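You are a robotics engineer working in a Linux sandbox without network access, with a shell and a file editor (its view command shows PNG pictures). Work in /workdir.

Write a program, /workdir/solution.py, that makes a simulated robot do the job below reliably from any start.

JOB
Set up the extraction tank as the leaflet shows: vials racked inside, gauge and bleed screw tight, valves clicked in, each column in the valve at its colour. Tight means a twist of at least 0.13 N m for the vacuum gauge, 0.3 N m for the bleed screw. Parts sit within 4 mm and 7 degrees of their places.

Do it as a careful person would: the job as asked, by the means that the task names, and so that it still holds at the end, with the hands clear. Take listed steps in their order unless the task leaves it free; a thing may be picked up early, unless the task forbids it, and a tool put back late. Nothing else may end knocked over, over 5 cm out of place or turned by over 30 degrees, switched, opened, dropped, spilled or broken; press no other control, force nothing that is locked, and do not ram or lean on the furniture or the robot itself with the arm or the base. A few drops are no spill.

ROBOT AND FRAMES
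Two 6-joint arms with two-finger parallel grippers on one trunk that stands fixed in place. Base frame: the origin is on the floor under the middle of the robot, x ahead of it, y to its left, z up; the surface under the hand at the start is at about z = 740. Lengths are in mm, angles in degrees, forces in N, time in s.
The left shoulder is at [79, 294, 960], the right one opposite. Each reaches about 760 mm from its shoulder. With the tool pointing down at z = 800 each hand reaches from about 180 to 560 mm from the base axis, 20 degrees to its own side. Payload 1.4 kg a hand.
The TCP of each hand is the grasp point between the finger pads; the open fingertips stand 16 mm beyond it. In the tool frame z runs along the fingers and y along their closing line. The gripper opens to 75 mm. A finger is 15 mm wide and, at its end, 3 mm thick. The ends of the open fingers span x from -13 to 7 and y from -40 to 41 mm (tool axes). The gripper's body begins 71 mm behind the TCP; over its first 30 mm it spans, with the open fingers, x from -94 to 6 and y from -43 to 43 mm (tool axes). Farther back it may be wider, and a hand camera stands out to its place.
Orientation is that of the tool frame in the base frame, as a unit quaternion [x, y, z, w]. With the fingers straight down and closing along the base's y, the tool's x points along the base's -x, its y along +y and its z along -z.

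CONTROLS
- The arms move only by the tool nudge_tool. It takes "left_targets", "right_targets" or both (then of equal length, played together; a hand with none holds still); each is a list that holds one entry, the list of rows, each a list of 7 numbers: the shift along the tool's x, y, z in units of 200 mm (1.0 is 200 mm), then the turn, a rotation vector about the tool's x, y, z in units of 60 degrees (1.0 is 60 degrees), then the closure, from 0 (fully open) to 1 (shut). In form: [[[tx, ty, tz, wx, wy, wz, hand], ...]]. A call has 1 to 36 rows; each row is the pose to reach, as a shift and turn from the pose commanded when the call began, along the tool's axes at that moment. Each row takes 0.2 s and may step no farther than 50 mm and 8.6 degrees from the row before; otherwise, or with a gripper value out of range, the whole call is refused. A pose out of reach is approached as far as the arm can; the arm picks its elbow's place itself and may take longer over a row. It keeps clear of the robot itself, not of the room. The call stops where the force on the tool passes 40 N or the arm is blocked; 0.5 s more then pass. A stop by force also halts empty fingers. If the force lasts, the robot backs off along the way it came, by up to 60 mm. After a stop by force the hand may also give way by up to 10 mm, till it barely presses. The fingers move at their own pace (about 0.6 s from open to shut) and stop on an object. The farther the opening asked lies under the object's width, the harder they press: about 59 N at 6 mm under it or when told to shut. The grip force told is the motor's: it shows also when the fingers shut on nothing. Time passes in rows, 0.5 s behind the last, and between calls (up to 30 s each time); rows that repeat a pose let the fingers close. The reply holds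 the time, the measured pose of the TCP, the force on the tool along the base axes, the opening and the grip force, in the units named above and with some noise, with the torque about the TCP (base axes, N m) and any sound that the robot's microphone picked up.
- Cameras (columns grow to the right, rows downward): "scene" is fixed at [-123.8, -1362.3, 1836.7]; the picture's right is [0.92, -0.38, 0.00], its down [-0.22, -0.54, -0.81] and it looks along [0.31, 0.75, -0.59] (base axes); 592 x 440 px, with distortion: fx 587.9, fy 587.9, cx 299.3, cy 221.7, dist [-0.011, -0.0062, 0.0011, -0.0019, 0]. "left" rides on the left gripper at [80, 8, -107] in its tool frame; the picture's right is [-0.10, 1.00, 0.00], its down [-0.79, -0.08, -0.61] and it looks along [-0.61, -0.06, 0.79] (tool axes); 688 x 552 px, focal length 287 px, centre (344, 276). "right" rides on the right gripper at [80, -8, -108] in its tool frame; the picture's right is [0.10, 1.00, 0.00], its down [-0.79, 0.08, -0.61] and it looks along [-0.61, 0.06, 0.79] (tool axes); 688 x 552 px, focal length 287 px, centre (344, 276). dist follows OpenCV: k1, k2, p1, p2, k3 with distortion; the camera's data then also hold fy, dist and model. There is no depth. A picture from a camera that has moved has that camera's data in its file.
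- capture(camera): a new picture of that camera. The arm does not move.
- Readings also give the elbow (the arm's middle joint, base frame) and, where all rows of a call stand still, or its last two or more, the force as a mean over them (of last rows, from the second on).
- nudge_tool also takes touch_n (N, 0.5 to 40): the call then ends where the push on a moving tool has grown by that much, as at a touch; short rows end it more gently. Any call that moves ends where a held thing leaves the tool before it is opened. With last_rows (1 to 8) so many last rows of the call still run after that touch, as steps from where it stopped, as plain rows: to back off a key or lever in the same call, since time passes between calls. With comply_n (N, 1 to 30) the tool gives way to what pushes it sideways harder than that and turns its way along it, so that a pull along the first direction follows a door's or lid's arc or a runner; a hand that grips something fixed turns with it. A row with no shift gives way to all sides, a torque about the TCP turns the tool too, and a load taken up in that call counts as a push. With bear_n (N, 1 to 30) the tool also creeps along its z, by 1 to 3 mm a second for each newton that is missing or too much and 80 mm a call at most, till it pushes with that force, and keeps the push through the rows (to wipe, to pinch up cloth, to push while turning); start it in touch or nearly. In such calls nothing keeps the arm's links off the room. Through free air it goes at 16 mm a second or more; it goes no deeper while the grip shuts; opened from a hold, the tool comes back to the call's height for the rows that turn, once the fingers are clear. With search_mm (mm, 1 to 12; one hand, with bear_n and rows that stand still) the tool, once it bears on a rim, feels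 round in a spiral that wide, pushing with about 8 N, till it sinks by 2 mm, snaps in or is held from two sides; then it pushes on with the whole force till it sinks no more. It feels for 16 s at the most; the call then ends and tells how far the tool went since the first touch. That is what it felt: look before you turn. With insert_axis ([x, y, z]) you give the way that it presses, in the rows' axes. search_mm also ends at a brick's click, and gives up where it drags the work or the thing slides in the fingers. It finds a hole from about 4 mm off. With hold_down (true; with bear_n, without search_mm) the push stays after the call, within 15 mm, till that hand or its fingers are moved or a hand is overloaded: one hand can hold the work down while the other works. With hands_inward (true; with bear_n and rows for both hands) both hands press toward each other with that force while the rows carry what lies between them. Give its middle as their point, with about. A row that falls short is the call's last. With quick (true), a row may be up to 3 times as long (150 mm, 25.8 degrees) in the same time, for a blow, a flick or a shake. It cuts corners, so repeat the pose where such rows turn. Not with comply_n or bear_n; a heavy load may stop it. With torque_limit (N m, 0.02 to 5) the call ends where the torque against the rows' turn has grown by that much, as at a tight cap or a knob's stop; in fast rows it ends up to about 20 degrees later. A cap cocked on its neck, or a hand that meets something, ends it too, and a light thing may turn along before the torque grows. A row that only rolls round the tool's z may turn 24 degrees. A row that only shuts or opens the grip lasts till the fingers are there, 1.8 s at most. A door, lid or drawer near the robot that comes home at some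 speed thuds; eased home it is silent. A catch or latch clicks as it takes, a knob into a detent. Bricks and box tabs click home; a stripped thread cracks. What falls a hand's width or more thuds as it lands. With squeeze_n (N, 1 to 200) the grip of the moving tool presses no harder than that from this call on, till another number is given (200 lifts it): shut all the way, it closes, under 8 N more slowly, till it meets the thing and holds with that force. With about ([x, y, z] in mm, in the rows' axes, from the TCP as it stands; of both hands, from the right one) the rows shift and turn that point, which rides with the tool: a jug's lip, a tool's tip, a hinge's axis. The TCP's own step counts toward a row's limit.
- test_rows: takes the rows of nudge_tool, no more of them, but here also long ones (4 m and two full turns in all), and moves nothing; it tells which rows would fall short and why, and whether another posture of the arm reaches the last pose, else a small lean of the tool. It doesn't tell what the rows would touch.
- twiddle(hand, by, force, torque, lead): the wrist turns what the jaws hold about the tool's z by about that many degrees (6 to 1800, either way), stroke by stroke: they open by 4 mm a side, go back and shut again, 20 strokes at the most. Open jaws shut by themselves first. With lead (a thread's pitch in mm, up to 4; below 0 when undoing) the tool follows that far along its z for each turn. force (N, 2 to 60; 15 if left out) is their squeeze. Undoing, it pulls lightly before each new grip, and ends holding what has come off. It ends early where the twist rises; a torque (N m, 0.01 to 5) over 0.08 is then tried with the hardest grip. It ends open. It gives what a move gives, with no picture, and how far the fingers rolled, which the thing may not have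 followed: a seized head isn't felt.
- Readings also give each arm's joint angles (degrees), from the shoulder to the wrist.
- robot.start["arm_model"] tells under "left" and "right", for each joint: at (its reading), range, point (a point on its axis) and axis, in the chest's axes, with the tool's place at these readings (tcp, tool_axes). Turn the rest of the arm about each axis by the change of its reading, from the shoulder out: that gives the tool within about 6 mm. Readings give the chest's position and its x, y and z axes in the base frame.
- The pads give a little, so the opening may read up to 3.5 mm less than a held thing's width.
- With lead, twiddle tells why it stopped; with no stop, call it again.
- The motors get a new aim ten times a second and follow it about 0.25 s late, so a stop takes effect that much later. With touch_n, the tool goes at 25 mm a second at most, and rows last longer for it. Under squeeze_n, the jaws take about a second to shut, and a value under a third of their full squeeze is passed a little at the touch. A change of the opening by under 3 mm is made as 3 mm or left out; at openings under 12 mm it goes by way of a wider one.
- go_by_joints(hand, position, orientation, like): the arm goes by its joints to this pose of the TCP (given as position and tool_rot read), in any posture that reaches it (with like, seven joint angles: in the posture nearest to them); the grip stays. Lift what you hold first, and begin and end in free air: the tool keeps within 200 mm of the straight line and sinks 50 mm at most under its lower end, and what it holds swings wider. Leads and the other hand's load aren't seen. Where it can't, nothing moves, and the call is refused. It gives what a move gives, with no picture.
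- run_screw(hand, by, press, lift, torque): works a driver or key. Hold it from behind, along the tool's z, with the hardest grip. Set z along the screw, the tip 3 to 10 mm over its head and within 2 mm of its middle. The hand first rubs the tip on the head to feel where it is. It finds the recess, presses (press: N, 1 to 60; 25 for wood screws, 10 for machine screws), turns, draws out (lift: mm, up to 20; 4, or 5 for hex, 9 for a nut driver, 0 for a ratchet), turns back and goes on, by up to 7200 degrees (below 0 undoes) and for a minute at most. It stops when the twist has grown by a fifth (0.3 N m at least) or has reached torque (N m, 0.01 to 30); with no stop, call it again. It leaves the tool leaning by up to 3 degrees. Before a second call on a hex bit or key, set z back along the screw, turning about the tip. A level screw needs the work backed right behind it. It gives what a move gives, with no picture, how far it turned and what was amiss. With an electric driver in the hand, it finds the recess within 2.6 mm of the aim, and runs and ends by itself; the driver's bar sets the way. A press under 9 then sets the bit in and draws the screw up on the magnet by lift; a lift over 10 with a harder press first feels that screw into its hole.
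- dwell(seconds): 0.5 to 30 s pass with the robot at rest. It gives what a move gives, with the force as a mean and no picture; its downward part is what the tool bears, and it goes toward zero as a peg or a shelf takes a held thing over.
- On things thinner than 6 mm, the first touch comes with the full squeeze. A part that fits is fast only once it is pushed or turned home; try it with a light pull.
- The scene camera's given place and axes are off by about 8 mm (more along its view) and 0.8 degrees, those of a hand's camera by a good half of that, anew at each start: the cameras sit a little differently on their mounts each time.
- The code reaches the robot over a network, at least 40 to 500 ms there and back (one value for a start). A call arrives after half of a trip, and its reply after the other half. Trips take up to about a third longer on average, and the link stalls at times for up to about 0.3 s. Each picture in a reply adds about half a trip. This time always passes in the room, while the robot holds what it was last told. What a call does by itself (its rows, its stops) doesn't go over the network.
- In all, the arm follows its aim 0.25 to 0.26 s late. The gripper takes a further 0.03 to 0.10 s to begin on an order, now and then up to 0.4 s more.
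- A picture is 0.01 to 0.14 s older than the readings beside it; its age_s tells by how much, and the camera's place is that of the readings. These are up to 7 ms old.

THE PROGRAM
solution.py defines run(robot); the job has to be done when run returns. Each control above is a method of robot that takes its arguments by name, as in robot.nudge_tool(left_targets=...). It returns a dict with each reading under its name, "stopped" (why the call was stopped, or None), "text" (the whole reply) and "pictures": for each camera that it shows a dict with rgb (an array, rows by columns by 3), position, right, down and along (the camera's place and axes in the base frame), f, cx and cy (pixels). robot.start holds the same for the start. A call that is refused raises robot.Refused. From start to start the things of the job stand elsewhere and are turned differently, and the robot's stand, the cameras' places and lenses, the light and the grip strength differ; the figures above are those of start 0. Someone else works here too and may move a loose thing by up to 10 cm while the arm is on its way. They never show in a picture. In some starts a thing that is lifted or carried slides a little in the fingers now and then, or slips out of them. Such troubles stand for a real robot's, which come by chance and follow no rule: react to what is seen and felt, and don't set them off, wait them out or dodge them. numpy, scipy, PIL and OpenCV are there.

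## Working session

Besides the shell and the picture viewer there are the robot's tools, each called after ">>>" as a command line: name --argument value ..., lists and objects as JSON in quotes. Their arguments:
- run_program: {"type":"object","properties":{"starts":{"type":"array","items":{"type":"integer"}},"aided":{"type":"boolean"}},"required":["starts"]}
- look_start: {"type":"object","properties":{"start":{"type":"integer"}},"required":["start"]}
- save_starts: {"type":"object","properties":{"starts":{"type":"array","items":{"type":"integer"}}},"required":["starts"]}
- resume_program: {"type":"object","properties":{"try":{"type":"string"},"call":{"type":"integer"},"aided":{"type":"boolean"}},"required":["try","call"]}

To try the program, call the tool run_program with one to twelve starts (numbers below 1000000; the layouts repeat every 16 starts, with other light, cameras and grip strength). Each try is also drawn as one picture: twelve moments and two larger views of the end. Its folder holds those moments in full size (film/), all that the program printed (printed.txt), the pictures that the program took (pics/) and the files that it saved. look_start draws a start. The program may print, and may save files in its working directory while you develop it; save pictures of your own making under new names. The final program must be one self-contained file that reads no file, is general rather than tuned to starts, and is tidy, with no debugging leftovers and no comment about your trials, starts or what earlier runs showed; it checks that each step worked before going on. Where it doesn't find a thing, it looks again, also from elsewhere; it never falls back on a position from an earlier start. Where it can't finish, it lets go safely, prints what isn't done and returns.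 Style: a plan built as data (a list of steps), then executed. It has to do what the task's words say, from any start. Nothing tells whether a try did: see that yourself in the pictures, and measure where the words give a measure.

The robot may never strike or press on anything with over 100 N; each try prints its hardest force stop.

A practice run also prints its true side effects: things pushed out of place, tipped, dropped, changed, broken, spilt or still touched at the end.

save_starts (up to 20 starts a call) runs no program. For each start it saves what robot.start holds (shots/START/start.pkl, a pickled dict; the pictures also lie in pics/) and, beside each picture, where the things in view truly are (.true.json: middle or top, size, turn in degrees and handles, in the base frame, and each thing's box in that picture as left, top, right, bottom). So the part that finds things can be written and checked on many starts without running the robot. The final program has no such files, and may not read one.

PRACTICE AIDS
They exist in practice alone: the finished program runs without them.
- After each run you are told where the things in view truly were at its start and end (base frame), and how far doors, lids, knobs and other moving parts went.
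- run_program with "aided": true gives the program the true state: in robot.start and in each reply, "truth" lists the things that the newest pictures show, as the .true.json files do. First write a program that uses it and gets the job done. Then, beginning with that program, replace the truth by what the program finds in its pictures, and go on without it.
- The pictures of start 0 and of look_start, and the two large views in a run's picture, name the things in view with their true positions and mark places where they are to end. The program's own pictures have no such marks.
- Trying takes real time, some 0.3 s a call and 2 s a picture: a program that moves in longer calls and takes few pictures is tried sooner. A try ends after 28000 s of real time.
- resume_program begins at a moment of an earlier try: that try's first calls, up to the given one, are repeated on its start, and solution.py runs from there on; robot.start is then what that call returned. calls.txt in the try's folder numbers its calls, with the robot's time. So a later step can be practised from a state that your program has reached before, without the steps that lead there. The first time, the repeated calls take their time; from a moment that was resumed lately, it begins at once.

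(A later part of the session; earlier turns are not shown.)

```bash
cd /workdir; cat src/g_grips.py src/i_job.py
```

```text
# ---------------------------------------------------------------- choosing grips

Grip = namedtuple("Grip", "frame width cost")     # the tool's frame within the thing's
Stance = namedtuple("Stance", "cost frame opening")

HOVER = 14.0                                      # how far over its seat's mouth a thing is held for a last look
TIPS, PADS = (1, 0, 11.5), (-1, 0, 7)             # points between the fingers that a thing's axis may pass through
BULGES = [(-90, 0, -71), (80, 0, -107)]           # the back of the gripper, and the camera
ROUND_GRIPS = {"vial": [59, 45], "valve": [25.5], "gauge": [25], "screw": [20.5], **dict.fromkeys(COLOURS, [60, 45, 32])}
LONG_GRIPS = {"rack": (48, 28.0, PADS), "lid": (20.5, 30.2, TIPS)}


@lru_cache(maxsize=None)
def grips(kind):
    """The ways to hold a kind of thing."""
    shape, found = SHAPES[kind], []
    if kind in LONG_GRIPS:
        height, width, pinch = LONG_GRIPS[kind]
        return [Grip(tool([x, 0, height], yaw, pitch) @ frame(np.negative(pinch)), width, abs(x) / 12 + abs(pitch) / 25)
                for x in (-34, -17, 0, 17, 34) for yaw in (0, 180) for pitch in (-15, 0, 12, 24)]
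    for rank, height in enumerate(ROUND_GRIPS[kind]):
        width = 2 * max(radius for _, _, radius, low, high in shape.rods if low <= height <= high)
        for pitch in (-135, -120, -105, -90, -75, -60, -45, -38, -30, -15, 0, 15, 30, 45, 55, 65, 75, 82, 90, 105, 120, 135, 142):
            for pinch in (PADS, TIPS):
                T = tool([0, 0, height], 0, pitch) @ frame(np.negative(pinch))
                snag = -gripper(round(width), 1).distance(apply(inverse(T), shape.cloud)).min()
                if snag < 2.6:
                    found.append(Grip(T, width, abs(pitch - 15) / 70 + (pinch is TIPS) + 0.3 * rank + 2.5 * (snag > 1)))
    if kind == "valve":                           # end to end, for one that lies where no finger fits beside it
        lying = frame(shape.centre, turn([0, -np.pi / 2, 0]))
        found += [Grip(lying @ tool([0, 0, 0], yaw, pitch) @ frame(np.negative(TIPS)), 2 * shape.half[2], 3 + abs(pitch) / 40)
                  for yaw in (-90, 90) for pitch in (-30, -15, 0, 15, 30, 45)]
    return found


def tilt_of(T):
    """By how many degrees a tool frame is off pointing straight down."""
    return np.degrees(np.arccos(np.clip(-T[2, 2], -1, 1)))


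def lift_of(thing):
    return max(0.0, thing.sunk_to - thing.pose()[2, 3]) + 28


def alike(thing, T):
    """Frames in which a thing would look the same as in a given one."""
    if thing.big:
        return [T]
    axis, height = T[:3, 2], ROUND_GRIPS[thing.kind][0]
    if abs(axis[2]) > 0.985:
        R = np.diag([1.0, np.sign(axis[2]), np.sign(axis[2])])
        return [frame(T[:3, 3] + height * (axis - R[:, 2]), spin(angle) @ R) for angle in range(0, 360, 15)]
    level = unit(cross(UP, axis))
    R = np.c_[cross(level, axis), level, axis]
    return [frame(T[:3, 3], R @ spin(angle)) for angle in (0, 180, 13, -13, 167, 193, 25, -25, 155, 205)]


# Ways to straddle a thing: cost, room at each finger, a shift across and along it, a turn and a lean.
STRADDLES = [(0, 7, 0, 0, 0, 0), (1.2, 4.5, 0, 0, 0, 0), (2.2, 2.5, 0, 0, 0, 0)]
SKEW_STRADDLES = sorted(STRADDLES + [(2.4 + 0.5 * abs(across) + 0.2 * abs(along) + 0.05 * abs(degrees), 4, across, along, degrees, 0)
                                     for across in (0, -2, 2, -4.5, 4.5, -7, 7) for along in (0, -4, 4) for degrees in (0, -20, 20)])
LEANING_STRADDLES = STRADDLES + [(2.4 + 0.3 * abs(lean), 6, 0, 0, 0, lean) for lean in (-7, 7, -12, 12, -17, 17)]


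class Stances:
    """Rates how a hand can come straight down to take up, or to put down, a thing that has a frame."""

    def __init__(self, room, thing, T, rise, taking, tight=0.0):
        self.room, self.hand, self.frames, self.rise = room, room.hand, alike(thing, T), rise
        self.tight = tight                        # the least clearance that will do
        self.care = 1 if taking else 2
        self.widest = 0 if thing.big else 2 * thing.shape.rods[:, 2].max()
        self.straddles = STRADDLES
        if taking and (thing.big or abs(T[2, 2]) < 0.3):
            self.straddles = LEANING_STRADDLES if thing.big else SKEW_STRADDLES
        self.reached, self.rated = {}, {}

    def awkwardness(self, T, q, leeway):
        tilt, bend = tilt_of(T), abs(np.degrees(q[4]) - 90)
        return (self.care * (max(0, tilt - 30) / 25 + max(0, tilt - 56) / 6) + 6 * abs(T[2, 1]) + 20 * max(0, abs(T[2, 1]) - 0.27)
                + 4 * (self.care - 1) * max(0, T[2, 0] - 0.35)
                + max(0, 14 - leeway) / 5 + bend / 100 + max(0, bend - 38) ** 2 / 200 + 0.25 * abs(q[5]))

    def reachable(self, grip, near=None):
        """The tool frames in reach for a grip, each with what its posture costs."""
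        if id(grip) not in self.reached:
            options = []
            for T in (T @ grip.frame for T in self.frames):
                in_the_open = T[2, 2] < 0.1 and apply(T, BULGES)[:, 2].min() > BENCH
                low = self.hand.solve(T, False) if in_the_open else None
                high = None if low is None else self.hand.solve(shifted(T, self.rise * UP), False)
                leeway = 0 if high is None else min(self.hand.leeway(low), self.hand.leeway(high))
                if leeway > 1:
                    options.append((self.awkwardness(T, low, leeway) + (0 if near is None else 2 * np.abs(high - near).max()), T))
            self.reached[id(grip)] = sorted(options, key=lambda option: option[0])
        return self.reached[id(grip)]

    def bound(self, grip):
        """What a grip costs here at least."""
        if id(grip) in self.rated:
            return self.rated[id(grip)].cost
        return self.reachable(grip)[0][0] if self.reachable(grip) else np.inf

    def best(self, grip, near=None):
        if id(grip) not in self.rated:
            best = Stance(np.inf, None, None)
            for (cost, T), (extra, slack, across, along, degrees, lean) in product(self.reachable(grip, near), self.straddles):
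                if cost + extra < best.cost:
                    opening, least = max(grip.width, self.widest - 1) + 2 * slack, 5.0
                    ahead = cross(UP, T[:3, 1])
                    S = twisted(T, np.r_[across * T[:3, 1] + along * ahead, np.radians(degrees * UP + lean * ahead)], apply(T, TIPS))
                    for z in (0, 10, 22, 36, self.rise):
                        if least > self.tight and z <= self.rise and cost + extra + 0.6 * (5 - least) < best.cost:
                            least = min(least, self.room.clearance(shifted(S, z * UP), opening))
                    total = cost + extra + 0.6 * (5 - least)
                    q = self.hand.solve(S) if least > self.tight and total < best.cost else None
                    if q is not None and self.room.arm_room(q, opening) > 2 * self.tight:
                        total += max(0, 30 - self.hand.trunk_room(q, opening)) / 7
                        best = min(best, Stance(total, S, opening), key=lambda stance: stance.cost)
            self.rated[id(grip)] = best
        return self.rated[id(grip)]


def nowhere(places):
    return np.zeros(len(places), bool)


class Planner:
    """Chooses the hand and the grip for a transfer, and a stop on the way where one grip won't do."""

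    def __init__(self, belief, thing, tight=0.0):
        self.belief, self.thing, self.tight = belief, thing, tight
        self.rooms = [Room(belief, hand, [thing], alone=True) for hand in belief.hands.values()]
        self.others = [other for other in belief.known() if other is not thing and other.root() not in belief.hands.values()]
        self.source = [Stances(room, thing, thing.pose(), lift_of(thing), True, tight) for room in self.rooms]

    def at(self, seat):
        return [Stances(room, self.thing, seat_frame(seat), seat.depth + HOVER, False, self.tight) for room in self.rooms]

    def options(self, ends):
        """Each grip of each hand with its own cost, and what it costs at least at one end of a transfer; the cheapest first."""
        options = [(grip.cost + 3 * self.thing.failed.count((end.hand.name, id(grip))), end.bound(grip), side, grip)
                   for side, end in enumerate(ends) for grip in grips(self.thing.kind)]
        return sorted(options, key=lambda option: option[0] + option[1])

    def transfer(self, ends, others, limit=np.inf):
        """The least cost under a limit of a transfer between two places, and its hand and grip."""
        choice = None
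        for own, bound, side, grip in self.options(ends):
            if own + bound >= limit:
                break
            here, there = ends[side], others[side]
            if own + bound + there.bound(grip) < limit and own + here.best(grip).cost + there.bound(grip) < limit:
                cost = own + here.best(grip).cost + there.best(grip).cost
                if cost < limit:
                    limit, choice = cost, (here.hand, grip)
        return limit, choice

    def open_spots(self, keep_off):
        """Handy places on the bench with room around them."""
        (front, right), (back, left) = self.belief.area
        spots = np.array([[x, y, BENCH + 7] for x in np.arange(front + 22, back - 20, 12) for y in np.arange(right + 15, left - 10, 12)])
        free = np.min([other.shape.distance(apply(inverse(other.pose()), spots)) for other in self.others], 0)
        reach = np.min([np.linalg.norm(spots[:, :2] - room.hand.chain.points[0, :2], axis=1) for room in self.rooms], 0)
        merit = (np.minimum(free, 70) + 0.4 * np.minimum(spots[:, 0] - front, 60) - 0.15 * np.abs(reach - 330)
                 - 0.05 * np.linalg.norm(spots - self.thing.middle(), axis=1))
        merit[(free < 26) | keep_off(spots[:, :2])] = -np.inf
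        for _ in range(8):
            if np.isfinite(merit.max()):
                spot = spots[merit.argmax()]
                merit[np.linalg.norm(spots - spot, axis=1) < 110] = -np.inf
                yield spot

    def stops(self, keep_off, tilts=(90,)):
        """Places to put the thing down, each with a surcharge: on the bench, and in empty holes."""
        thing, seats = self.thing, []
        stands = thing.kind in ("gauge", "screw") and thing.pose()[2, 2] > -0.7
        poses = [(0, 0)] * stands + list(product(range(0, 360, 45), tilts[stands:]))
        for spot, (yaw, tilt) in product(self.open_spots(keep_off), poses):
            R = Rotation.from_euler("ZY", (yaw, tilt), degrees=True).as_matrix()
            place = np.r_[(spot - R @ thing.shape.centre)[:2], BENCH - (thing.shape.extremes @ R[2]).min()]
            rolls_off = (1 + 2 * (thing.kind == "vial")) * abs(R[1, 2]) * max(0, 1.5 - (spot[0] - self.belief.area[0, 0]) / 80)
            extra = 2 * (thing.kind == "vial") + rolls_off + abs(wrap(tilt, 90)) / 4 + 6 * stands * (tilt > 0)
            seats.append((extra + norm(place - thing.middle()) / 150, Seat(None, frame(place, R), 10)))
        for holder in (other for other in self.others if other.kind == HOLDER_OF.get(thing.kind)):
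            floor, mouth = HOLDERS[holder.kind]
            for x in STORES:
                top = apply(holder.pose(), [[x, 0, mouth + 10]])
                if all(other.shape.distance(apply(inverse(other.pose()), top))[0] > 12
                       for other in self.others + [thing] if other is not holder):
                    seats.append((2.0, Seat(holder, frame([x, 0, floor]), mouth - floor)))
        return sorted(seats, key=lambda pair: pair[0])

    def plan(self, seat, keep_off=nowhere, aside=False):
        """The cost, the hand, the grip and the seat of the next transfer, if there is one; with aside, of one to a stop."""
        goal = seat and self.at(seat)
        best, choice = (np.inf, None) if aside else self.transfer(self.source, goal)
        first = seat
        if best > 11 and not self.thing.big:
            best -= 4
            for extra, stop in self.stops(keep_off):
                between = self.at(stop)
                least = min(sum(self.options(goal)[0][:2]), 40) if goal else 0
                cost, leg = self.transfer(self.source, between, best - extra - least)
                if leg:
                    onward, second = self.transfer(goal, between, best - extra - cost) if goal else (0, True)
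                    onward = onward if second else 40
                    if extra + cost + onward < best - 0.3:
                        best, choice, first = extra + cost + onward, leg, stop
        return choice and (best, *choice, first)

# ---------------------------------------------------------------- the job

class Job:
    """The steps of the leaflet. Each one looks at what is done already, so it can be run again."""

    def __init__(self, robot):
        self.body = Body(robot)
        self.belief = Belief(self.body, robot.start["pictures"])
        self.arms = Arms(self.body, self.belief)
        self.eyes = Eyes(self.body, self.belief, self.arms)
        self.hands = Hands(self.body, self.belief, self.arms, self.eyes)
        self.parts = self.eyes.parts
        self.tank, self.rack, self.lid = (self.parts[kind][0] for kind in ("tank", "rack", "lid"))

    def survey(self):
        if self.belief.area is None:
            self.eyes.survey()
        for thing in (self.tank, self.rack):
            self.eyes.review(thing)

    def feel_edge(self, wanted, y):
        """Feels how far toward a wanted x the bench goes on in front of the parts."""
        area, hand = self.belief.area, self.belief.hands["left" if y > 0 else "right"]
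        for x in np.arange(max(wanted, area[0, 0] - 80), area[0, 0] - 12, 16):
            if self.hands.feels_bench(hand, x, y):
                area[0, 0] = x
                return

    def berth(self, thing, wanted, sliding, stuck):
        """The frame nearest to a wanted x that a long thing can take, and the small parts that are in its way."""
        start, others = thing.pose(), [other for other in self.belief.known() if other.parent is None and other is not thing]
        outline = Shape(brick(thing.shape.half[0], thing.shape.half[1], (-10, 200), "black"))
        clouds = [apply(other.pose(), other.shape.cloud) for other in others]
        fixed = np.array([other.big or other in stuck for other in others])
        R = spin(90 * np.sign(start[1, 0]))
        best = start[0, 3] - 8, start, []
        for aside in range(-40, 41, 5):
            for x in np.arange(max(wanted, self.belief.area[0, 0] + 0.55 * thing.shape.half[1]), best[0], 3):
                goal = frame([x, start[1, 3] + aside, BENCH], R)
                way = [inverse(blend(start, goal, s)) for s in (np.linspace(0.3, 1, 4) if sliding else [1])]
                touched = np.array([min(outline.distance(apply(T, cloud)).min() for T in way) for cloud in clouds]) < 6 + 2 * sliding
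                if not (touched & fixed).any():
                    cost = x + 0.15 * abs(aside) + 15 * touched.sum()
                    if cost < best[0]:
                        best = cost, goal, [other for other, hit in zip(others, touched) if hit]
                    break
        return best[1:]

    def lane(self, places):
        return np.abs(places[:, 1] - self.tank.middle()[1]) < 200

    def draw_tank(self, wanted):
        """Makes room in front of the tank and slides it toward the robot."""
        self.eyes.review(self.tank)
        if self.tank.pose()[0, 3] < wanted + 10:
            return
        row = [thing for thing in (self.rack, self.lid) if thing.parent is None and thing.middle()[0] < self.tank.middle()[0]]
        row = sorted(row, key=lambda thing: thing.middle()[0]) + [self.tank]
        gaps = [a.shape.half[1] + b.shape.half[1] + 10 for a, b in zip(row, row[1:])]
        self.feel_edge(wanted - sum(gaps) - 0.55 * row[0].shape.half[1], row[0].middle()[1])
        stuck = []
        for k, thing in enumerate(row):
            for _ in range(7):
                self.eyes.review(thing)
                goal, in_the_way = self.berth(thing, wanted - sum(gaps[k:]), thing is self.tank, stuck)
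                if thing.pose()[0, 3] - goal[0, 3] < 10:
                    break
                if in_the_way:
                    stuck += [other for other in in_the_way if not self.hands.put_aside(other, self.lane, self.port(0))]
                elif thing is self.tank:
                    self.hands.draw(thing, goal)
                else:
                    self.hands.move(thing, Seat(None, goal, 8))

    def in_tank(self, thing, height, depth, slack):
        """Sees to it that the rack or the lid is in the tank, whichever way round it lies now."""
        self.eyes.review(thing)
        flipped = thing.pose()[:3, 0] @ self.tank.pose()[:3, 0] < 0
        self.hands.bring(thing, Seat(self.tank, frame([0, 0, height], spin(180 * flipped)), depth, slack))

    def from_left(self, k):
        """The number of the port that is the kth from the robot's left."""
        return k if self.lid.pose()[1, 0] < 0 else len(SLOTS) - 1 - k

    def port(self, k):
        return Seat(self.lid, frame([SLOTS[self.from_left(k)], 0, 15.6]), 10, 8.8, "snap")

    def bring_one(self, kind, seat):
        """Sees to it that one of several like things is in a seat, taking the handiest that can be got."""
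        def bother(thing):
            if thing.lost:
                return np.inf
            if thing.fast or thing.parent is seat.host:
                return 0
            return thing.middle()[0] + 300 * (thing.pose()[2, 2] < 0.9) + 100 * len(thing.failed)

        free = [thing for thing in self.parts[kind] if thing.goal is None or gap(thing.goal.frame, seat.frame)[0] < 1]
        for thing in free:
            thing.goal = None
        *first, last = sorted(free, key=bother)[:2]
        for thing in first:
            try:
                return self.hands.bring(thing, seat)
            except Trouble as trouble:
                if thing.parent is seat.host:
                    raise
                print("Taking another %s, since %s." % (kind, trouble))
                thing.goal = None
                self.hands.recover()
        self.hands.bring(last, seat)

    def set_rack(self):
        self.in_tank(self.rack, 13.5, 80, 5.5)

    def rack_vial(self, k):
        self.bring_one("vial", Seat(self.rack, frame([SLOTS[k], 0, 5]), 46.7, 4))

    def set_lid(self):
        self.in_tank(self.lid, 88.5, 6, 3.3)

    def screw_on(self, kind, x, slack):
        thing, seat = self.parts[kind][0], Seat(self.lid, frame([x, 0, 26]), 11, slack, "thread")
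        self.set_lid()
        self.hands.bring(thing, seat)
        self.hands.tighten(thing, seat)

    def click_valve(self, k):
        self.set_lid()
        self.bring_one("valve", self.port(k))

    def set_column(self, k):
        self.set_lid()
        k = self.from_left(k)
        self.hands.bring(self.parts[COLOURS[k]][0], Seat(self.lid, frame([SLOTS[k], 0, 38.6]), 9, 4.5))

    def inspect(self, *kinds):
        """Looks the tank over from several sides, and puts right what isn't in its place."""
        for _ in range(3):
            place = apply(self.tank.pose(), 100 * UP)
            sights = self.eyes.circle(self.eyes.nearest_hand(place), place)
            amiss = [thing for kind in kinds for thing in self.parts[kind]
                     if not (is_seated(thing, thing.goal) and self.eyes.shows(thing, sights))]
            for thing in amiss:
                self.eyes.relocate(thing)
            amiss = [thing for thing in amiss if not is_seated(thing, thing.goal)]
            if not amiss:
                return
            for thing in amiss:
                self.hands.bring(thing, thing.goal)
        raise Trouble("the %s doesn't stay in its place" % amiss[0].name)

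    def stand_clear(self):
        self.hands.recover()
        for hand in self.belief.hands.values():
            self.arms.park(hand)


PLAN = [
    ("finding the parts", Job.survey),
    ("drawing the tank within reach", Job.draw_tank, 470),
    ("the rack in the tank", Job.set_rack),
    ("drawing the tank nearer", Job.draw_tank, 400),
    *[("vial %d in the rack" % (k + 1), Job.rack_vial, k) for k in range(5)],
    ("checking the vials", Job.inspect, "rack", "vial"),
    ("the lid on the tank", Job.set_lid),
    ("the vacuum gauge screwed tight", Job.screw_on, "gauge", -STUD, 7),
    ("the bleed screw screwed tight", Job.screw_on, "screw", STUD, 11),
    *[("valve %d clicked in" % (k + 1), Job.click_valve, k) for k in range(5)],
    *[("column %d in its valve" % (k + 1), Job.set_column, k) for k in range(5)],
    ("checking the lid and the columns", Job.inspect, "lid", *COLOURS),
]


def perform(robot, job, words, action, *arguments):
    """Runs a step, up to three times; says whether it has worked."""
    for _ in range(3):
        try:
            job.hands.recover()
            action(job, *arguments)
            return True
        except (Trouble, robot.Refused) as trouble:
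            print("Trouble with %s: %s." % (words, trouble))
    return False


def run(robot):
    job = Job(robot)
    done = next((k for k, step in enumerate(PLAN) if not perform(robot, job, *step)), len(PLAN))
    perform(robot, job, "standing clear", Job.stand_clear)
    if done < len(PLAN):
        print("Not done: %s." % "; ".join(step[0] for step in PLAN[done:]))
    else:
        print("The tank is set up.")
```

```bash
cd /workdir; sed -n 1,270p src/h_hands.py
```

```text
# ---------------------------------------------------------------- picking and placing

FULL_SQUEEZE = 200
SQUEEZE = {"vial": 30, **dict.fromkeys(COLOURS, 30)}
PUSHES = (12, 18, 24, 30, 36)
# Where to try a seat, ahead of its middle and beside it, one try after the other.
PROBES = [(0, 0), (0, 0), (0, 0), (1, 0), (-1, 0), (0, 1), (0, -1)]

# torque is what to tighten to, with room to spare; drag is what shows that the thread has taken.
Thread = namedtuple("Thread", "torque squeeze drag")
THREADS = {"gauge": Thread(0.25, 30, 0.0), "screw": Thread(0.45, FULL_SQUEEZE, 0.11)}
LEAD = 1.5                                        # mm a turn


def downward(newtons):
    return np.array([0, 0, -newtons, 0, 0, 0.0])


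def turned(T, centre, degrees):
    """A frame turned about the upright through a point."""
    return twisted(T, np.r_[0, 0, 0, np.radians(degrees) * UP], centre)


def is_seated(thing, seat):
    return not thing.lost and thing.parent is seat.host and is_in(thing, seat)


class Hands:
    """Takes hold of things and puts them down, looking before and after."""

    def __init__(self, body, belief, arms, eyes):
        self.body, self.belief, self.arms, self.eyes = body, belief, arms, eyes

    def hover(self, hand, T, rise, opening=None):
        """Goes over a frame, drawn in toward the shoulder as far as the reach demands."""
        inward = unit((hand.chain.points[0] - T[:3, 3]) * [1, 1, 0])
        for back in range(0, 80, 4):
            q = hand.solve(shifted(T, rise * UP + back * inward))
            if q is not None:
                return self.arms.travel(hand, q, opening)
        raise Trouble("the %s hand can't reach that far" % hand.name)

    def confirm(self, hand, thing):
        """Looks whether a thing is where it is believed to be, and finds it if it isn't."""
        before = thing.middle()
        if self.eyes.look(hand, thing).get(thing, 1) > 0.45:
            return norm(thing.middle() - before) < 7
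        back = hand.q
        self.eyes.relocate(thing, hand)
        if norm(thing.middle() - before) > 4:
            return False
        self.arms.park(self.belief.other(hand))
        self.arms.travel(hand, back)
        return True

    def stance(self, hand, thing, grip, seat=None, near=None):
        """The best way to stand at a thing or at its seat; a little tighter than planned will do."""
        T, rise = (thing.pose(), lift_of(thing)) if seat is None else (seat_frame(seat), seat.depth + HOVER)
        room = Room(self.belief, hand, [thing], alone=True)
        for tight, higher in ((0, rise), (-3.5, rise - 8)):
            stance = Stances(room, thing, T, higher, seat is None, tight).best(grip, near)
            if stance.frame is not None:
                return stance
        raise Trouble("there is no room for the hand at the %s" % thing.name)

    def straddle(self, hand, thing, grip):
        """Brings the open fingers round a thing; gives their stance, or None if it has been moved."""
        self.arms.park(self.belief.other(hand))
        stance = self.stance(hand, thing, grip)
        over = apply(thing.pose(), thing.shape.extremes)[:, 2].max() + 30 - stance.frame[2, 3]
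        self.hover(hand, stance.frame, over + 16, stance.opening)
        if not self.confirm(hand, thing):
            return None
        stance = self.stance(hand, thing, grip, near=hand.q)
        if gap(hand.pose(), stance.frame)[1] > 20:
            self.hover(hand, stance.frame, over + 16)
        hand.drive.closure = 1 - stance.opening / FULL_OPENING
        above, side = shifted(stance.frame, (over - 6) * UP), stance.frame[:3, 1]
        slack = (stance.opening - grip.width) / 2
        for attempt in range(4):
            self.arms.follow(hand, self.arms.straight(hand, above))
            if abs((hand.pose() - above)[:3, 3] @ side) < 0.3 * slack + 0.3 * attempt and gap(hand.pose(), above)[0] < 6:
                break
            self.arms.rise(hand, 14)
        for attempt in range(5):
            self.arms.follow(hand, self.arms.straight(hand, stance.frame, 8), slop=6)
            error = (hand.pose() - stance.frame)[:3, 3]
            if (abs(error @ side) < 0.4 * slack + 1 + 0.5 * attempt and abs(error @ cross(UP, side)) < 2.2 + 0.6 * attempt
                    and -3.5 - 0.5 * attempt < error[2] < 2 + 0.5 * attempt):
                return stance
            self.arms.follow(hand, self.arms.straight(hand, above))
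        raise Trouble("the fingers don't get round the %s" % thing.name)

    def shut(self, hand, thing, grip, squeeze):
        self.arms.open(hand, 0, squeeze_n=squeeze)
        return grip.width - 5 < hand.opening < grip.width + 5.5

    def grasp(self, hand, thing, grip):
        """Takes hold of a thing; gives the hand's stance, or None if the thing has been moved."""
        stance = self.straddle(hand, thing, grip)
        if stance is None:
            return None
        if not self.shut(hand, thing, grip, SQUEEZE.get(thing.kind, FULL_SQUEEZE)):
            self.let_go(hand, stance.opening, 50)
            self.eyes.relocate(thing, hand)
            raise Trouble("the fingers have missed the %s" % thing.name)
        # The pads centre the thing and turn it square to them.
        nominal = inverse(grip.frame)
        seen = min((inverse(hand.pose()) @ T for T in alike(thing, thing.pose())), key=lambda T: gap(T, nominal)[1])
        slide = (apply(seen, apply(grip.frame, PADS)) - PADS) * [1, 0, 1]
        local = twisted(nominal, np.r_[slide, turn_of(seen[:3, :3] @ nominal[:3, :3].T) * [0, 1, 0]], np.array(PADS, float))
        hand.source = Seat(None, thing.pose(), 8)
        self.belief.put(thing, hand.pose() @ local, grip_doubt(0.8, 2) + spread(0.2, 0.5), hand, apply(hand.pose(), PADS))
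        hand.held, hand.gripped = thing, hand.opening
        return stance

    def let_go(self, hand, opening, rise):
        """Eases off, opens and lifts the hand."""
        self.arms.relax(hand)
        self.arms.open(hand, opening)
        self.arms.rise(hand, rise)

    def release(self, hand, seat, opening):
        thing, T = hand.held, seat_frame(seat)
        if seat.host is None:
            thing.sunk_to = 0.0
            T = shifted(T, (thing.middle() - apply(T, thing.shape.centre)) * [1, 1, 0])
            self.belief.put(thing, T, resting_doubt(thing, 2.5))
        else:
            thing.sunk_to = T[2, 3] + seat.depth
            T = thing.pose() if thing.big else shifted(T, max(offset_from(thing, seat)[1], 0) * UP)
            self.belief.put(thing, T, seated_doubt(thing, 1.5), seat.host)
        hand.held = None
        self.let_go(hand, opening, apply(T, thing.shape.extremes)[:, 2].max() + 36 - hand.pose()[2, 3])

    def carry(self, hand, seat):
        """Brings what a hand holds over a seat; gives the thing's frame to be within it, and the opening to let go with."""
        thing = hand.held
        for _ in range(3):
            stance = self.stance(hand, thing, Grip(inverse(thing.local), hand.opening, 0), seat)
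            final = inverse(seat_frame(seat)) @ stance.frame @ thing.local
            rim = -np.inf if seat.host is None else apply(seat.host.root().pose(), seat.host.root().shape.extremes)[:, 2].max()
            self.hover(hand, stance.frame, max(seat.depth, rim - seat_frame(seat)[2, 3] - 3) + HOVER)
            if seat.host is None or self.confirm(hand, seat.host):
                return final, stance.opening
        raise Trouble("the %s doesn't stay in its place" % seat.host.name)

    def aim_at(self, hand, seat, final, height):
        """The tool's frame at which what it holds is at a height over a seat."""
        return shifted(seat_frame(seat) @ final @ inverse(hand.held.local), height * UP)

    def height(self, hand, seat):
        return offset_from(hand.held, seat)[1]

    def lower(self, hand, mm):
        """Goes straight down from where the hand is; the soft joints give way to what it meets."""
        self.arms.follow(hand, self.arms.straight(hand, shifted(hand.pose(), -mm * UP), 4), slop=0)
        self.arms.check_hold(hand)

    def bear(self, hand, start, end):
        """Changes the force that a hand bears down with; says whether the arm has stood it."""
        ramp = np.r_[np.linspace(start, end, int(abs(end - start) / 4) + 2)[1:], end]
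        return self.arms.follow(hand, [hand.q] * len(ramp), [downward(force) for force in ramp], slop=0)

    def press(self, hand, pushes):
        """Bears down on a held thing, ever harder, till it is heard to snap in; then eases off."""
        snaps, last = self.body.snaps, 0.0
        for newtons in np.unique(np.minimum(pushes, 0.93 * hand.chain.strength(hand.q))):
            last = newtons * self.bear(hand, last, newtons)
            if not last or self.body.snaps > snaps:
                break
        self.bear(hand, last, 0)
        self.arms.check_hold(hand)

    def peck(self, hand, seat, final):
        """Lines a held thing up just over a seat's mouth and lowers it with a light push."""
        for attempt in range(5):
            mouth = self.aim_at(hand, seat, final, seat.depth + 4)
            high = shifted(mouth, 9 * UP)
            self.arms.follow(hand, self.arms.straight(hand, high) + self.arms.straight(hand, mouth, 4, high))
            if offset_from(hand.held, seat)[0] < 0.7 + 0.2 * attempt + 0.8 * hand.held.big:
                break
        self.lower(hand, self.height(hand, seat) - max(seat.depth - 15, seat.slack - 7))
        beside, above, _ = offset_from(hand.held, seat)
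        if seat.depth > 15 and above < seat.depth - 8 and beside < 4 + 3 * hand.held.big:
            self.arms.follow(hand, self.arms.straight(hand, self.aim_at(hand, seat, final, 9), 8), slop=0)
            self.lower(hand, self.height(hand, seat) + 3)
        if self.height(hand, seat) > seat.slack - 3:
            self.press(hand, [5])
        if seat.lock == "snap" and self.height(hand, seat) < seat.slack + 1:
            self.press(hand, PUSHES[:1])

    def has_entered(self, hand, seat, snaps):
        """Whether a held thing is in its seat, by feel and by sight; it is made fast there if the grip allows."""
        thing = hand.held
        if self.body.snaps == snaps and self.height(hand, seat) < seat.slack + 2 and seat.depth < 15:
            self.eyes.look(hand)
        entered = is_in(thing, seat)
        if seat.lock == "thread":
            entered = thing.fast = self.catches(hand, seat) if THREADS[thing.kind].drag else entered
        elif seat.lock == "snap":
            if entered and self.body.snaps == snaps and tilt_of(hand.pose()) < 32:
                self.press(hand, PUSHES[1:])
            thing.fast = self.body.snaps > snaps
        return entered or thing.fast

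    def insert(self, hand, seat):
        """Puts what a hand holds into a seat and keeps hold of it; gives the opening to let go with."""
        thing, snaps = hand.held, self.body.snaps
        final, opening = self.carry(hand, seat)
        if seat.host is None:
            self.arms.follow(hand, self.arms.straight(hand, self.aim_at(hand, seat, final, 6), 6))
            self.lower(hand, self.height(hand, seat) + 3)
            return opening
        for attempt, (ahead, beside) in enumerate(PROBES):
            if attempt in (2, 5) or attempt == 0 and seat.depth < 15 and not thing.big:
                self.eyes.side_look(hand, apply(seat_frame(seat), seat.depth * UP))
            side = hand.pose()[:3, 1] @ seat.host.pose()[:3, :3] * [1, 1, 0]
            probe = (2.5 if thing.big else 1.3) * (ahead * cross(side, UP) + beside * side)
            self.peck(hand, seat._replace(frame=shifted(seat.frame, probe)), final)
            if self.has_entered(hand, seat, snaps):
                return opening
            self.arms.rise(hand, seat.depth + HOVER - self.height(hand, seat))
            self.arms.check_hold(hand)
            if not self.confirm(hand, seat.host) or gap(hand.pose(), self.aim_at(hand, seat, final, 0))[1] > 15:
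                final, opening = self.carry(hand, seat)
        raise Trouble("the %s doesn't go into the %s" % (thing.name, seat.host.name))

    def transfer(self, hand, thing, grip, seat):
        """Picks a thing up and puts it in a seat; says whether it is there."""
        lift = lift_of(thing)
        if self.grasp(hand, thing, grip) is None:
            return False
        thing.sunk_to = 0.0
        self.arms.rise(hand, lift + 8)
        self.arms.check_hold(hand)
        self.eyes.look(hand)
        self.release(hand, seat, self.insert(hand, seat))
        self.confirm(hand, thing)
        return is_seated(thing, seat)

    def upright_grip(self, thing, seat, merit):
        """The hand and the grip from above that suit some work on a seated thing best."""
        planner, options = Planner(self.belief, thing, -1.0), []
        for (now, then), grip in product(zip(planner.source, planner.at(seat)), grips(thing.kind)):
            if tilt_of(grip.frame) < 46 and np.isfinite(then.best(grip).cost + now.best(grip).cost):
                cost = grip.cost + now.best(grip).cost + 3 * thing.failed.count((now.hand.name, id(grip)))
                options.append((cost - merit(now.hand, now.best(grip)), now.hand, grip))
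        if not options:
            raise Trouble("no hand gets at the %s from above" % thing.name)
        return min(options, key=lambda option: option[0])[1:]

    def click(self, hand, thing, grip, seat):
        """Takes hold of a thing that rests in its seat and presses it home; says whether it was there to be taken."""
        snaps, stance = self.body.snaps, self.grasp(hand, thing, grip)
        if stance is None:
            return False
        self.press(hand, PUSHES + (44,) * (len(thing.failed) > 0))
        thing.fast = self.body.snaps > snaps
        self.release(hand, seat, stance.opening)
        self.confirm(hand, thing)
        if not thing.fast:
            raise Trouble("the %s hasn't clicked in" % thing.name)
        return True

    def choose(self, thing, seat, keep_off, aside):
        """The hand, the grip and the seat of a thing's next transfer; small things that hem it in are moved first."""
        for _ in range(3):
            for tight in (0, -2.5):
```

```bash
cd /workdir; sed -n 270,520p src/h_hands.py; cat dev/head.py
```

```text
            for tight in (0, -2.5):
                plan = Planner(self.belief, thing, tight).plan(seat, keep_off, aside)
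                if plan:
                    return plan[1:]
            near = [other for other in self.belief.known() if not other.big and other is not thing and other.parent is None]
            for other in sorted(near, key=lambda other: norm(other.middle() - thing.middle()))[:3]:
                plan = Planner(self.belief, other).plan(None, lambda places: np.linalg.norm(places - thing.middle()[:2], axis=1) < 130, True)
                if plan and norm(other.middle() - thing.middle()) < thing.shape.radius + 90:
                    self.transfer(plan[1], other, *plan[2:])
                    break
            else:
                break
        raise Trouble("no hand can bring the %s to its place" % thing.name)

    def move(self, thing, seat, keep_off=nowhere, aside=False):
        """Takes a thing one move nearer to a seat, or with aside to a stop; says whether that has gone as planned."""
        clicking = not aside and seat.lock == "snap" and is_seated(thing, seat)
        if clicking:
            hand, grip = self.upright_grip(thing, seat, lambda hand, stance: min(hand.chain.strength(hand.solve(stance.frame)), 42) / 4)
        else:
            hand, grip, seat = self.choose(thing, seat, keep_off, aside)
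        try:
            return (self.click if clicking else self.transfer)(hand, thing, grip, seat)
        except Trouble as trouble:
            print("Trying again, since %s." % trouble)
            thing.failed.append((hand.name, id(grip)))
            self.recover()
            return False

    def bring(self, thing, seat):
        """Sees to it that a thing is in a seat."""
        thing.goal = seat
        for _ in range(10):
            self.eyes.review(thing)
            if thing.parent is seat.host and not thing.fast and not is_in(thing, seat):
                self.eyes.relocate(thing)
            if thing.fast or is_seated(thing, seat) and seat.lock != "snap":
                return
            self.move(thing, seat)
        raise Trouble("the %s couldn't be brought to its place" % thing.name)

    def put_aside(self, thing, keep_off, seat):
        """Gets a thing out of a zone, to where it is handy for a seat; says whether that has worked."""
        try:
            for _ in range(3):
                self.eyes.review(thing)
                if not keep_off(thing.middle()[None, :2])[0] or self.move(thing, seat, keep_off, True):
                    return True
        except Trouble as trouble:
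            print("Leaving the %s where it is, since %s." % (thing.name, trouble))
            self.recover()
        return False

    # ------------------------------------------------------------ after a mishap

    def recover(self):
        """Leaves both hands empty, with what they held put down safely."""
        for hand in self.belief.hands.values():
            if hand.held is not None:
                self.arms.relax(hand)
                try:
                    if hand.holds():
                        self.set_down(hand)
                except Trouble as trouble:
                    print("Letting go, since %s." % trouble)
            if hand.held is not None:
                self.abandon(hand)

    def set_down(self, hand):
        """Puts what a hand holds in the handiest free place; a thing that is fast stays where it is."""
        thing, stop = hand.held, hand.source
        if thing.fast:
            return self.release(hand, thing.goal, hand.opening + 14)
        self.arms.rise(hand, 30)
        self.eyes.look(hand)
        if not thing.big:
            planner, grip = Planner(self.belief, thing), Grip(inverse(thing.local), hand.opening, 0)
            side, best = list(self.belief.hands.values()).index(hand), np.inf
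            for extra, seat in planner.stops(nowhere, (90, 75, 105, 60, 120, 40, 20)):
                stances = planner.at(seat)[side]
                if extra + stances.bound(grip) < best and extra + stances.best(grip).cost < best:
                    best, stop = extra + stances.best(grip).cost, seat
        self.release(hand, stop, self.insert(hand, stop))
        self.confirm(hand, thing)

    def abandon(self, hand):
        """Lowers what a hand still holds onto whatever is under it and lets go; the thing has to be found anew."""
        thing, room = hand.held, Room(self.belief, hand, alone=True)
        if hand.holds():
            self.arms.rise(hand, -next((mm for mm in range(0, 300, 3) if room.distance(
                apply(shifted(thing.pose(), -mm * UP), thing.shape.cloud)) < 0), 0))
        hand.held = None
        self.belief.lose(thing)
        self.let_go(hand, min(hand.gripped + 16, FULL_OPENING), 40)

    # ------------------------------------------------------------ screwing

    def sweep(self, hand, thing, T, opening):
        """The widest range of turns about an upright thing that a hand has from a frame, as its two ends in degrees."""
        room, ends = Room(self.belief, hand, [thing], alone=True), [0, 0]
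        for k, step in enumerate((-5, 5)):
            while abs(ends[k]) < 220 and ends[1] - ends[0] < 300:
                S = turned(T, thing.middle(), ends[k] + step)
                q = hand.solve(S)
                if q is None or hand.leeway(q) < 5 or min(room.clearance(S, opening), room.arm_room(q, opening)) < 1:
                    break
                ends[k] += step
        return ends

    def swing(self, hand, T, centre, start, end, newtons=0.0, pace=7.0, **options):
        """Turns a hand from one angle to another about the upright through a point; says whether it got there."""
        path = [hand.solve(turned(T, centre, angle)) for angle in np.linspace(start, end, int(abs(end - start) / pace) + 2)[1:]]
        if any(q is None for q in path):
            raise Trouble("the %s hand can't turn that far" % hand.name)
        return self.arms.follow(hand, path, [downward(newtons)] * len(path), slop=0 if newtons else 5, **options)

    def catches(self, hand, seat):
        """Whether the thread of a held thing has taken: a little turn then meets some drag."""
        thing, T, drags = hand.held, hand.pose(), []
        beside, above, _ = offset_from(thing, seat)
        if beside > 5 or above > seat.slack + 2:
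            return False
        centre = thing.middle()
        angles = np.linspace(0, max(self.sweep(hand, thing, T, hand.opening)[0], -48), 5)
        for start, end in zip(angles, angles[1:]):
            self.swing(hand, T, centre, start, end, 5, 4)
            drags.append(hand.drive.torque[2])
        self.arms.check_hold(hand)
        return angles[-1] > -20 or np.mean(drags[1:]) > THREADS[thing.kind].drag

    def screw_down(self, thing, seat, torque):
        """Turns a thing stroke by stroke, till two strokes in a row have run up against a torque."""
        def merit(hand, stance):
            low, high = self.sweep(hand, thing, *stance[1:])
            return min(high - low, 220) / 50 - 10 * (high - low < 40) - abs(tilt_of(stance.frame) - 15) / 10

        hand, grip = self.upright_grip(thing, seat, merit)
        stance = self.straddle(hand, thing, grip)
        if stance is None:
            raise Trouble("the %s doesn't stay in its place" % thing.name)
        centre, height = thing.middle(), np.clip(offset_from(thing, seat)[1], 0, seat.slack)
        low, high = self.sweep(hand, thing, shifted(stance.frame, -height * UP), stance.opening)
        angle = turns = stops = 0
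        try:
            while stops < 2 and turns < seat.slack / LEAD + 2:
                T = shifted(stance.frame, -min(LEAD * turns + 1, height + 1) * UP)
                start = min(high, angle + 70) if stops else high
                self.swing(hand, T, centre, angle, start)
                if not self.shut(hand, thing, grip, THREADS[thing.kind].squeeze):
                    raise Trouble("the fingers have missed the %s" % thing.name)
                self.bear(hand, 0, 8)
                free = self.swing(hand, T, centre, start, low, 8, 3 if stops else 7, torque_limit=torque)
                stops = 0 if free and hand.drive.torque[2] < torque else stops + 1
                halfway = (low + start) / 2
                angle = halfway + np.degrees(angle_about(UP, turned(T, centre, halfway)[:3, 1], hand.pose()[:3, 1]))
                turns += max(start - angle, 20) / 360
                self.arms.relax(hand)
                self.arms.open(hand, stance.opening)
        finally:
            self.let_go(hand, stance.opening, 45)
            thing.local = shifted(thing.local, -min(LEAD * turns, height) * UP)
            self.belief.loosen(thing, spread([0.3, 0.3, 3], 0.3), thing.middle())
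        return hand

    def tighten(self, thing, seat):
        """Screws a thing tight, and looks whether it has come all the way down."""
        for share in (1, 1.2, 1.4):
            self.eyes.relocate(thing, self.screw_down(thing, seat, share * THREADS[thing.kind].torque))
            if thing.parent is not seat.host:
                break
            if offset_from(thing, seat)[1] < 2.2:
                return
        raise Trouble("the %s doesn't get tight" % thing.name)

    # ------------------------------------------------------------ the bench and the tank

    def feels_bench(self, hand, x, y):
        """Whether the shut fingers meet the bench at a place."""
        self.arms.park(self.belief.other(hand))
        room = Room(self.belief, hand)
        for yaw in (0, -45, 45, -90, 90):
            T = tool([x, y, BENCH], yaw * hand.side, 5) @ frame([0, 0, -16])
            postures = [hand.solve(shifted(T, z * UP)) for z in (20, 70)]
            if all(q is not None and room.passage(q, 0) > 6 for q in postures) and hand.solve(shifted(T, -15 * UP)) is not None:
                self.arms.travel(hand, postures[1], 0)
                self.arms.follow(hand, self.arms.straight(hand, shifted(T, 10 * UP)))
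                self.arms.follow(hand, self.arms.straight(hand, shifted(T, -14 * UP), 4), slop=0)
                met = hand.pose()[2, 3] > T[2, 3] - 6
                self.arms.rise(hand, 70)
                return met
        return False

    def wall_grip(self, hand, T, pitch):
        """The tool's frame that pinches the end wall on a hand's side, for a frame of the tank."""
        left = T[:3, 0] * np.sign(T[1, 0])
        return tool(T[:3, 3] + hand.side * 126.5 * left + 83 * UP, heading(left) - 90, pitch) @ frame([8, 0, -7])

    def draw(self, tank, goal):
        """Slides the tank over the bench with both hands."""
        hands, pitches = list(self.belief.hands.values()), {}
        for hand in hands:
            for pitch in range(15, 70, 5):
                postures = [hand.solve(shifted(self.wall_grip(hand, T, pitch), z * UP)) for T in (tank.pose(), goal) for z in (0, 45)]
                if all(q is not None and hand.leeway(q) > 5 for q in postures):
                    pitches.setdefault(hand, pitch)
            if hand not in pitches:
                raise Trouble("the tank is out of reach")
        for hand in hands:
            self.arms.park(hand)
        for hand in hands:
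            self.hover(hand, self.wall_grip(hand, tank.pose(), pitches[hand]), 45, 26)
            if not self.confirm(hand, tank):
                return
        for hand in hands:
            for z in (26, 0):
                self.arms.follow(hand, self.arms.straight(hand, shifted(self.wall_grip(hand, tank.pose(), pitches[hand]), z * UP), 8))
        for hand in hands:
            self.arms.open(hand, 0, squeeze_n=FULL_SQUEEZE)
        pull = 7.0
        for _ in range(4 * all(2 < hand.opening < 11 for hand in hands)):
            start, before = tank.pose(), [hand.pose() for hand in hands]
            if norm((goal - start)[:2, 3]) < 5:
                break
            shares = np.linspace(0, 1, int(gap(start, goal)[0] / 5) + 3)[1:]
            paths = {hand.name: [hand.solve(blend(start, goal, s) @ inverse(start) @ T) for s in shares] for hand, T in zip(hands, before)}
            if any(q is None for path in paths.values() for q in path):
                break
            wrench = np.r_[pull * unit((goal - start)[:3, 3]), 0, 0, 0]
            self.body.follow(paths, {name: [wrench] * len(shares) for name in paths}, slop=0)
            self.arms.sync()
            (a, b), (c, d) = [apply(T, PADS) for T in before], [apply(hand.pose(), PADS) for hand in hands]
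            moved = np.r_[(c + d - a - b) / 2 * [1, 1, 0], angle_about(UP, b - a, d - c) * UP]
            tank.local = twisted(tank.local, moved, (a + b) / 2)
            self.belief.loosen(tank, resting_doubt(tank, 2.5), tank.middle())
            pull += 1.5
        self.body.follow({hand.name: [hand.q] * 2 for hand in hands}, slop=0)
        for hand in hands:
            self.arms.open(hand, 26)
        for hand in hands:
            self.arms.rise(hand, 45)
        for hand in hands:
            self.confirm(hand, tank)

# ======== development only
import pickle, time, sys, traceback, re
np.set_printoptions(precision=1,suppress=True,linewidth=190)
LOG=open('log.txt','w'); REC=[None]; LOOKS=[]; TRUTH=[]; STATES=[]
def say(*a): print('%4d %5.0f'%(len(REC[0].calls),REC[0].clock) if REC[0] else '',*a,file=LOG,flush=True)
class Recorder:
    """keeps every call and reply, so that a run can be replayed offline"""
    def __init__(s,robot): s.r=robot; s.start=robot.start; s.Refused=robot.Refused; s.calls=[]; s.npic=0; s.clock=0; REC[0]=s
    def __getattr__(s,name):
        def call(**k):
            if s.clock>min(LIMIT,T0[0]+STEP_LIMIT): raise Overtime()
            try: r=getattr(s.r,name)(**k)
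            except s.r.Refused as e: s.calls.append((name,k,str(e))); say('REFUSED',name,e); raise
            small=r
            if r.get('pictures'): small={**r,'pictures':{n:{**p,'rgb':s.npic} for n,p in r['pictures'].items()}}
            s.calls.append((name,k,small)); s.npic+=name=='capture'; s.clock=r.get('clock',s.clock)
            if r.get('truth'): TRUTH[:]=r['truth']
            if name not in('capture','test_rows'):
                t=' | '.join(l for l in r['text'].split('\n') if l.strip() and not l.startswith('stops so') and ('reach' in l or not re.match(r'(clock|left|right|chest)[ _:]',l)))
                if t or r['stopped']: say('     <%s>'%name,r['stopped'] or '',t[:400])
            return r
        return call
    def save(s):
        pickle.dump((dict(s.start),s.calls),open('calls.pkl','wb')); pickle.dump(LOOKS,open('looks.pkl','wb')); pickle.dump(STATES,open('states.pkl','wb'))
def dump(belief):
    return dict(things=[(t.kind,None if t.local is None else t.pose(),t.sunk_to,t.lost) for t in belief.things if t.shape],area=belief.area,
                hands={n:(h.errors,h.camera.local) for n,h in belief.hands.items()})
def state(job):
    B=job.belief; idx=lambda t:None if t is None else t.name if isinstance(t,Hand) else B.things.index(t)
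    return dict(call=len(REC[0].calls),things=[(t.kind,t.local,idx(t.parent),t.lost,t.sunk_to,t.fast,t.goal and tuple(t.goal._replace(host=idx(t.goal.host)))) for t in B.things],area=B.area,cov=B.cov.astype(np.float32),
                hands={n:dict(errors=h.errors,grey=h.grey,held=idx(h.held),gripped=h.gripped,drive={k:np.copy(v) for k,v in vars(h.drive).items() if k not in('chain','name')}) for n,h in B.hands.items()})
def restore(job,S):
    B=job.belief; get=lambda i:None if i is None else B.hands[i] if isinstance(i,str) else B.things[i]
    for t,(k,local,parent,lost,sunk,fast,goal) in zip(B.things,S['things']): t.local,t.parent,t.lost,t.sunk_to,t.fast,t.goal=local,get(parent),lost,sunk,fast,goal and Seat(get(goal[0]),*goal[1:])
    B.area,B.cov=S['area'],S['cov'].astype(float)
    for n,h in B.hands.items():
        d=S['hands'][n]; h.errors,h.grey,h.held,h.gripped=d['errors'],d['grey'],get(d['held']),d['gripped']
        for k,v in d['drive'].items(): setattr(h.drive,k,v if v.ndim else v.item())
        h.q,h.opening=h.drive.q,h.drive.opening
def true(name):
    return [(t['centre'],t['yaw'],t['tilt']) for t in TRUTH if name in t['name']]
def which(robot):
    S={0:-123.8,1:343.5,2:180.3,3:-171.7,4:141.2,5:171.1,6:-85.6,7:166.2,8:221.7,9:230.7,10:51.,11:19.2,12:-40.2,13:57.6,14:71.9,15:260.1}
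    return min(S,key=lambda k:abs(S[k]-robot.start['pictures']['scene']['position'][0]))
def trace(cls,name,after=None,before=None):
    if not hasattr(cls,name): return
    f=getattr(cls,name)
    def g(self,*a,**k):
        b=before(self,*a,**k) if before else None
        r=f(self,*a,**k)
        if after:
            t=after(self,r,b,*a,**k)
            if t: say(*t)
        return r
    setattr(cls,name,g)
def rel(t,seat):
    return t.pose()[:3,3]-seat_frame(seat)[:3,3], 'lean %.1f'%offset_from(t,seat)[2]
def posed(T): return '(%d %d %d y%.0f p%.0f)'%(*T[:3,3],heading(T[:3,1])-90,np.degrees(np.arctan2(T[:3,2]@cross(T[:3,1],UP),-T[2,2])))
def alpha(g): return np.degrees(np.arctan2(g.frame[0,2],-g.frame[2,2]))
def _look(s,r,b,hand,*a,**k):
    LOOKS.append(dict(call=len(REC[0].calls),eye=hand.camera.pose(),things=[(t.kind,t.pose(),r.get(t)) for t in s.belief.known()]))
    held=[h.held for h in s.belief.hands.values() if h.held]
    o=['  look',hand.name[0],' '.join('%s%.2f'%(t.kind[:3],v) for t,v in r.items() if v<.6 or t in held)]
    if held and b is not None: o+=['shift',held[0].local[:3,3]-b[:3,3],'%.1fdeg'%gap(held[0].local,b)[1]]
    return o
trace(Eyes,'look',_look,lambda s,hand,*a,**k:next((h.held.local for h in s.belief.hands.values() if h.held),None))
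trace(Eyes,'side_look',lambda s,r,b,h,p:['  side look',b,'->',off(h),'lean %.1f'%offset_from(h.held,SEAT[0])[2]],lambda s,h,p:off(h))
trace(Eyes,'relocate',lambda s,r,b,t,*a,**k:['  RELOCATED' if t.lost or b is None or norm(b-t.middle())>4 else '  stays',t.kind,b,'->',t.middle(),'axis',t.pose()[:3,2],'LOST'*bool(t.lost),t.parent and t.parent.kind],lambda s,t,*a,**k:(say('  relocate',t.kind),None if t.local is None else t.middle())[1])
trace(Eyes,'check_lengthwise',lambda s,r,b,v,t:norm(t.middle()-b)>1 and ['  SLID',t.kind,b,'->',t.middle()],lambda s,v,t:t.middle())
trace(Eyes,'bears_out',lambda s,r,b,t,v:['  found' if r else '  PHANTOM',t.kind,t.middle()])
trace(Eyes,'comb',None,lambda s,t,*a:say('  COMB',t.kind))
trace(Eyes,'shows',lambda s,r,b,t,sights:not r and ['  not shown',t.kind,[round(sh[t],2) for _,sh in sights if t in sh]])
trace(Planner,'plan',lambda s,r,b,seat,*a,**k:[' plan',s.thing.kind,s.thing.middle(),'axis',s.thing.pose()[:3,2]]+([r[1].name,'a%.0f w%.0f'%(alpha(r[2]),r[2].width),apply(r[2].frame,PADS),'cost %.1f'%r[0],'' if r[3] is seat else 'STOP %s %s'%(seat_frame(r[3])[:3,3],r[3].host and r[3].host.kind)] if r else ['NO PLAN'])+['TIGHT'*(s.tight<0),'%.1fs'%(time.process_time()-b)],lambda *a,**k:time.process_time())
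trace(Hands,'upright_grip',lambda s,r,b,t,*a:[' upright',t.kind,r[0].name,'a%.0f'%alpha(r[1]),apply(r[1].frame,PADS)])
trace(Hands,'straddle',lambda s,r,b,h,t,g,*a,**k:['  straddle',posed(r.frame),'err',(h.pose()-r.frame)[:3,3],'open %.0f'%r.opening] if r else ['  MOVED',t.kind])
trace(Hands,'grasp',lambda s,r,b,h,t,g,*a,**k:r and ['  grasp %.1f/%.1f %.0fN'%(h.opening,g.width,h.drive.grip_force)])
trace(Hands,'carry',lambda s,r,b,h,seat,*a,**k:['  carry',posed(h.pose()),'open %.1f'%h.opening,*rel(h.held,seat)])
SEAT=[None]
trace(Hands,'carry',None,lambda s,h,seat:SEAT.__setitem__(0,seat))
trace(Hands,'click',None,lambda s,h,t,g,seat:SEAT.__setitem__(0,seat))
def off(h):
    T=seat_frame(SEAT[0]); return h.held.pose()[:3,3]-T[:3,3]
trace(Hands,'lower',lambda s,r,b,h,g,*a,**k:['   lower',b,'->',off(h),'F',h.drive.force],lambda s,h,g,*a,**k:off(h))
trace(Hands,'bear',lambda s,r,b,h,f0,f1:f1 and h.held and ['    push %.0f'%f1,off(h),'F',h.drive.force,'lean %.1f'%offset_from(h.held,SEAT[0])[2]])
trace(Hands,'swing',lambda s,r,b,h,T,c,a0,a1,n=0,*a,**k:n and ['   swing %.0f..%.0f'%(a0,a1),r,'at %.0f'%np.degrees(angle_about(UP,T[:3,1],h.pose()[:3,1])),'ft %.2f'%h.drive.torque[2],'err',(h.pose()-turned(T,c,a1))[:3,3],'o %.1f %.0fN'%(h.opening,h.drive.grip_force)])
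trace(Hands,'feels_bench',lambda s,r,b,h,x,y:['  bench at %.0f'%x,r])
trace(Hands,'has_entered',lambda s,r,b,h,seat,*a,**k:['  entered' if r else '  NOT ENTERED',*rel(h.held,seat),'fast'*bool(h.held.fast)])
trace(Hands,'transfer',lambda s,r,b,h,t,g,seat:[' put' if r else ' NOT PUT',t.kind,*rel(t,seat)])
trace(Hands,'tighten',lambda s,r,b,t,seat:[' tightened',t.kind,*rel(t,seat)])
trace(Hands,'abandon',None,lambda s,h:say('  ABANDON',h.held.kind))
trace(Hands,'draw',lambda s,r,b,t,g,*a,**k:[' drawn',b,'->',t.pose()[:3,3],'goal',g[:3,3],'yaw %.1f'%heading(t.pose()[:3,0])],lambda s,t,*a,**k:t.pose()[:3,3])
LIMIT=2700; STEP_LIMIT=620; T0=[0]
class Overtime(Exception): pass
def execute(robot,plan,S=None):
    robot=Recorder(robot); job=Job(robot); failed=0
    if S: restore(job,S)
    try:
        for step in plan:
            say('STEP',step[0]); T0[0]=robot.clock; STATES.append((step[0],state(job)))
            if not perform(robot,job,*step):
                STATES.append(('failed',state(job))); print('FAILED',step[0]); failed+=1
                break
            if step[1] is Job.survey: pickle.dump(dump(job.belief),open('survey.pkl','wb')); say('lost',[t.kind for t in job.belief.things if t.lost])
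            robot.save()
        perform(robot,job,'clear',Job.stand_clear)
        for t in job.belief.known():
            if t.parent is not None: say('final',t.kind,t.local[:3,3],t.local[:3,2]*57)
    except Exception: say(traceback.format_exc()); print(traceback.format_exc()[-300:])
    finally: robot.save(); _print('clock %.0f pics %d cpu %.0f'%(robot.clock,robot.npic,time.process_time()))
def run(robot): execute(robot,PLAN)
_print=print
def print(*a,**k):
    if 'file' not in k: say('PRINT',*a)
    _print(*a,**k)
```

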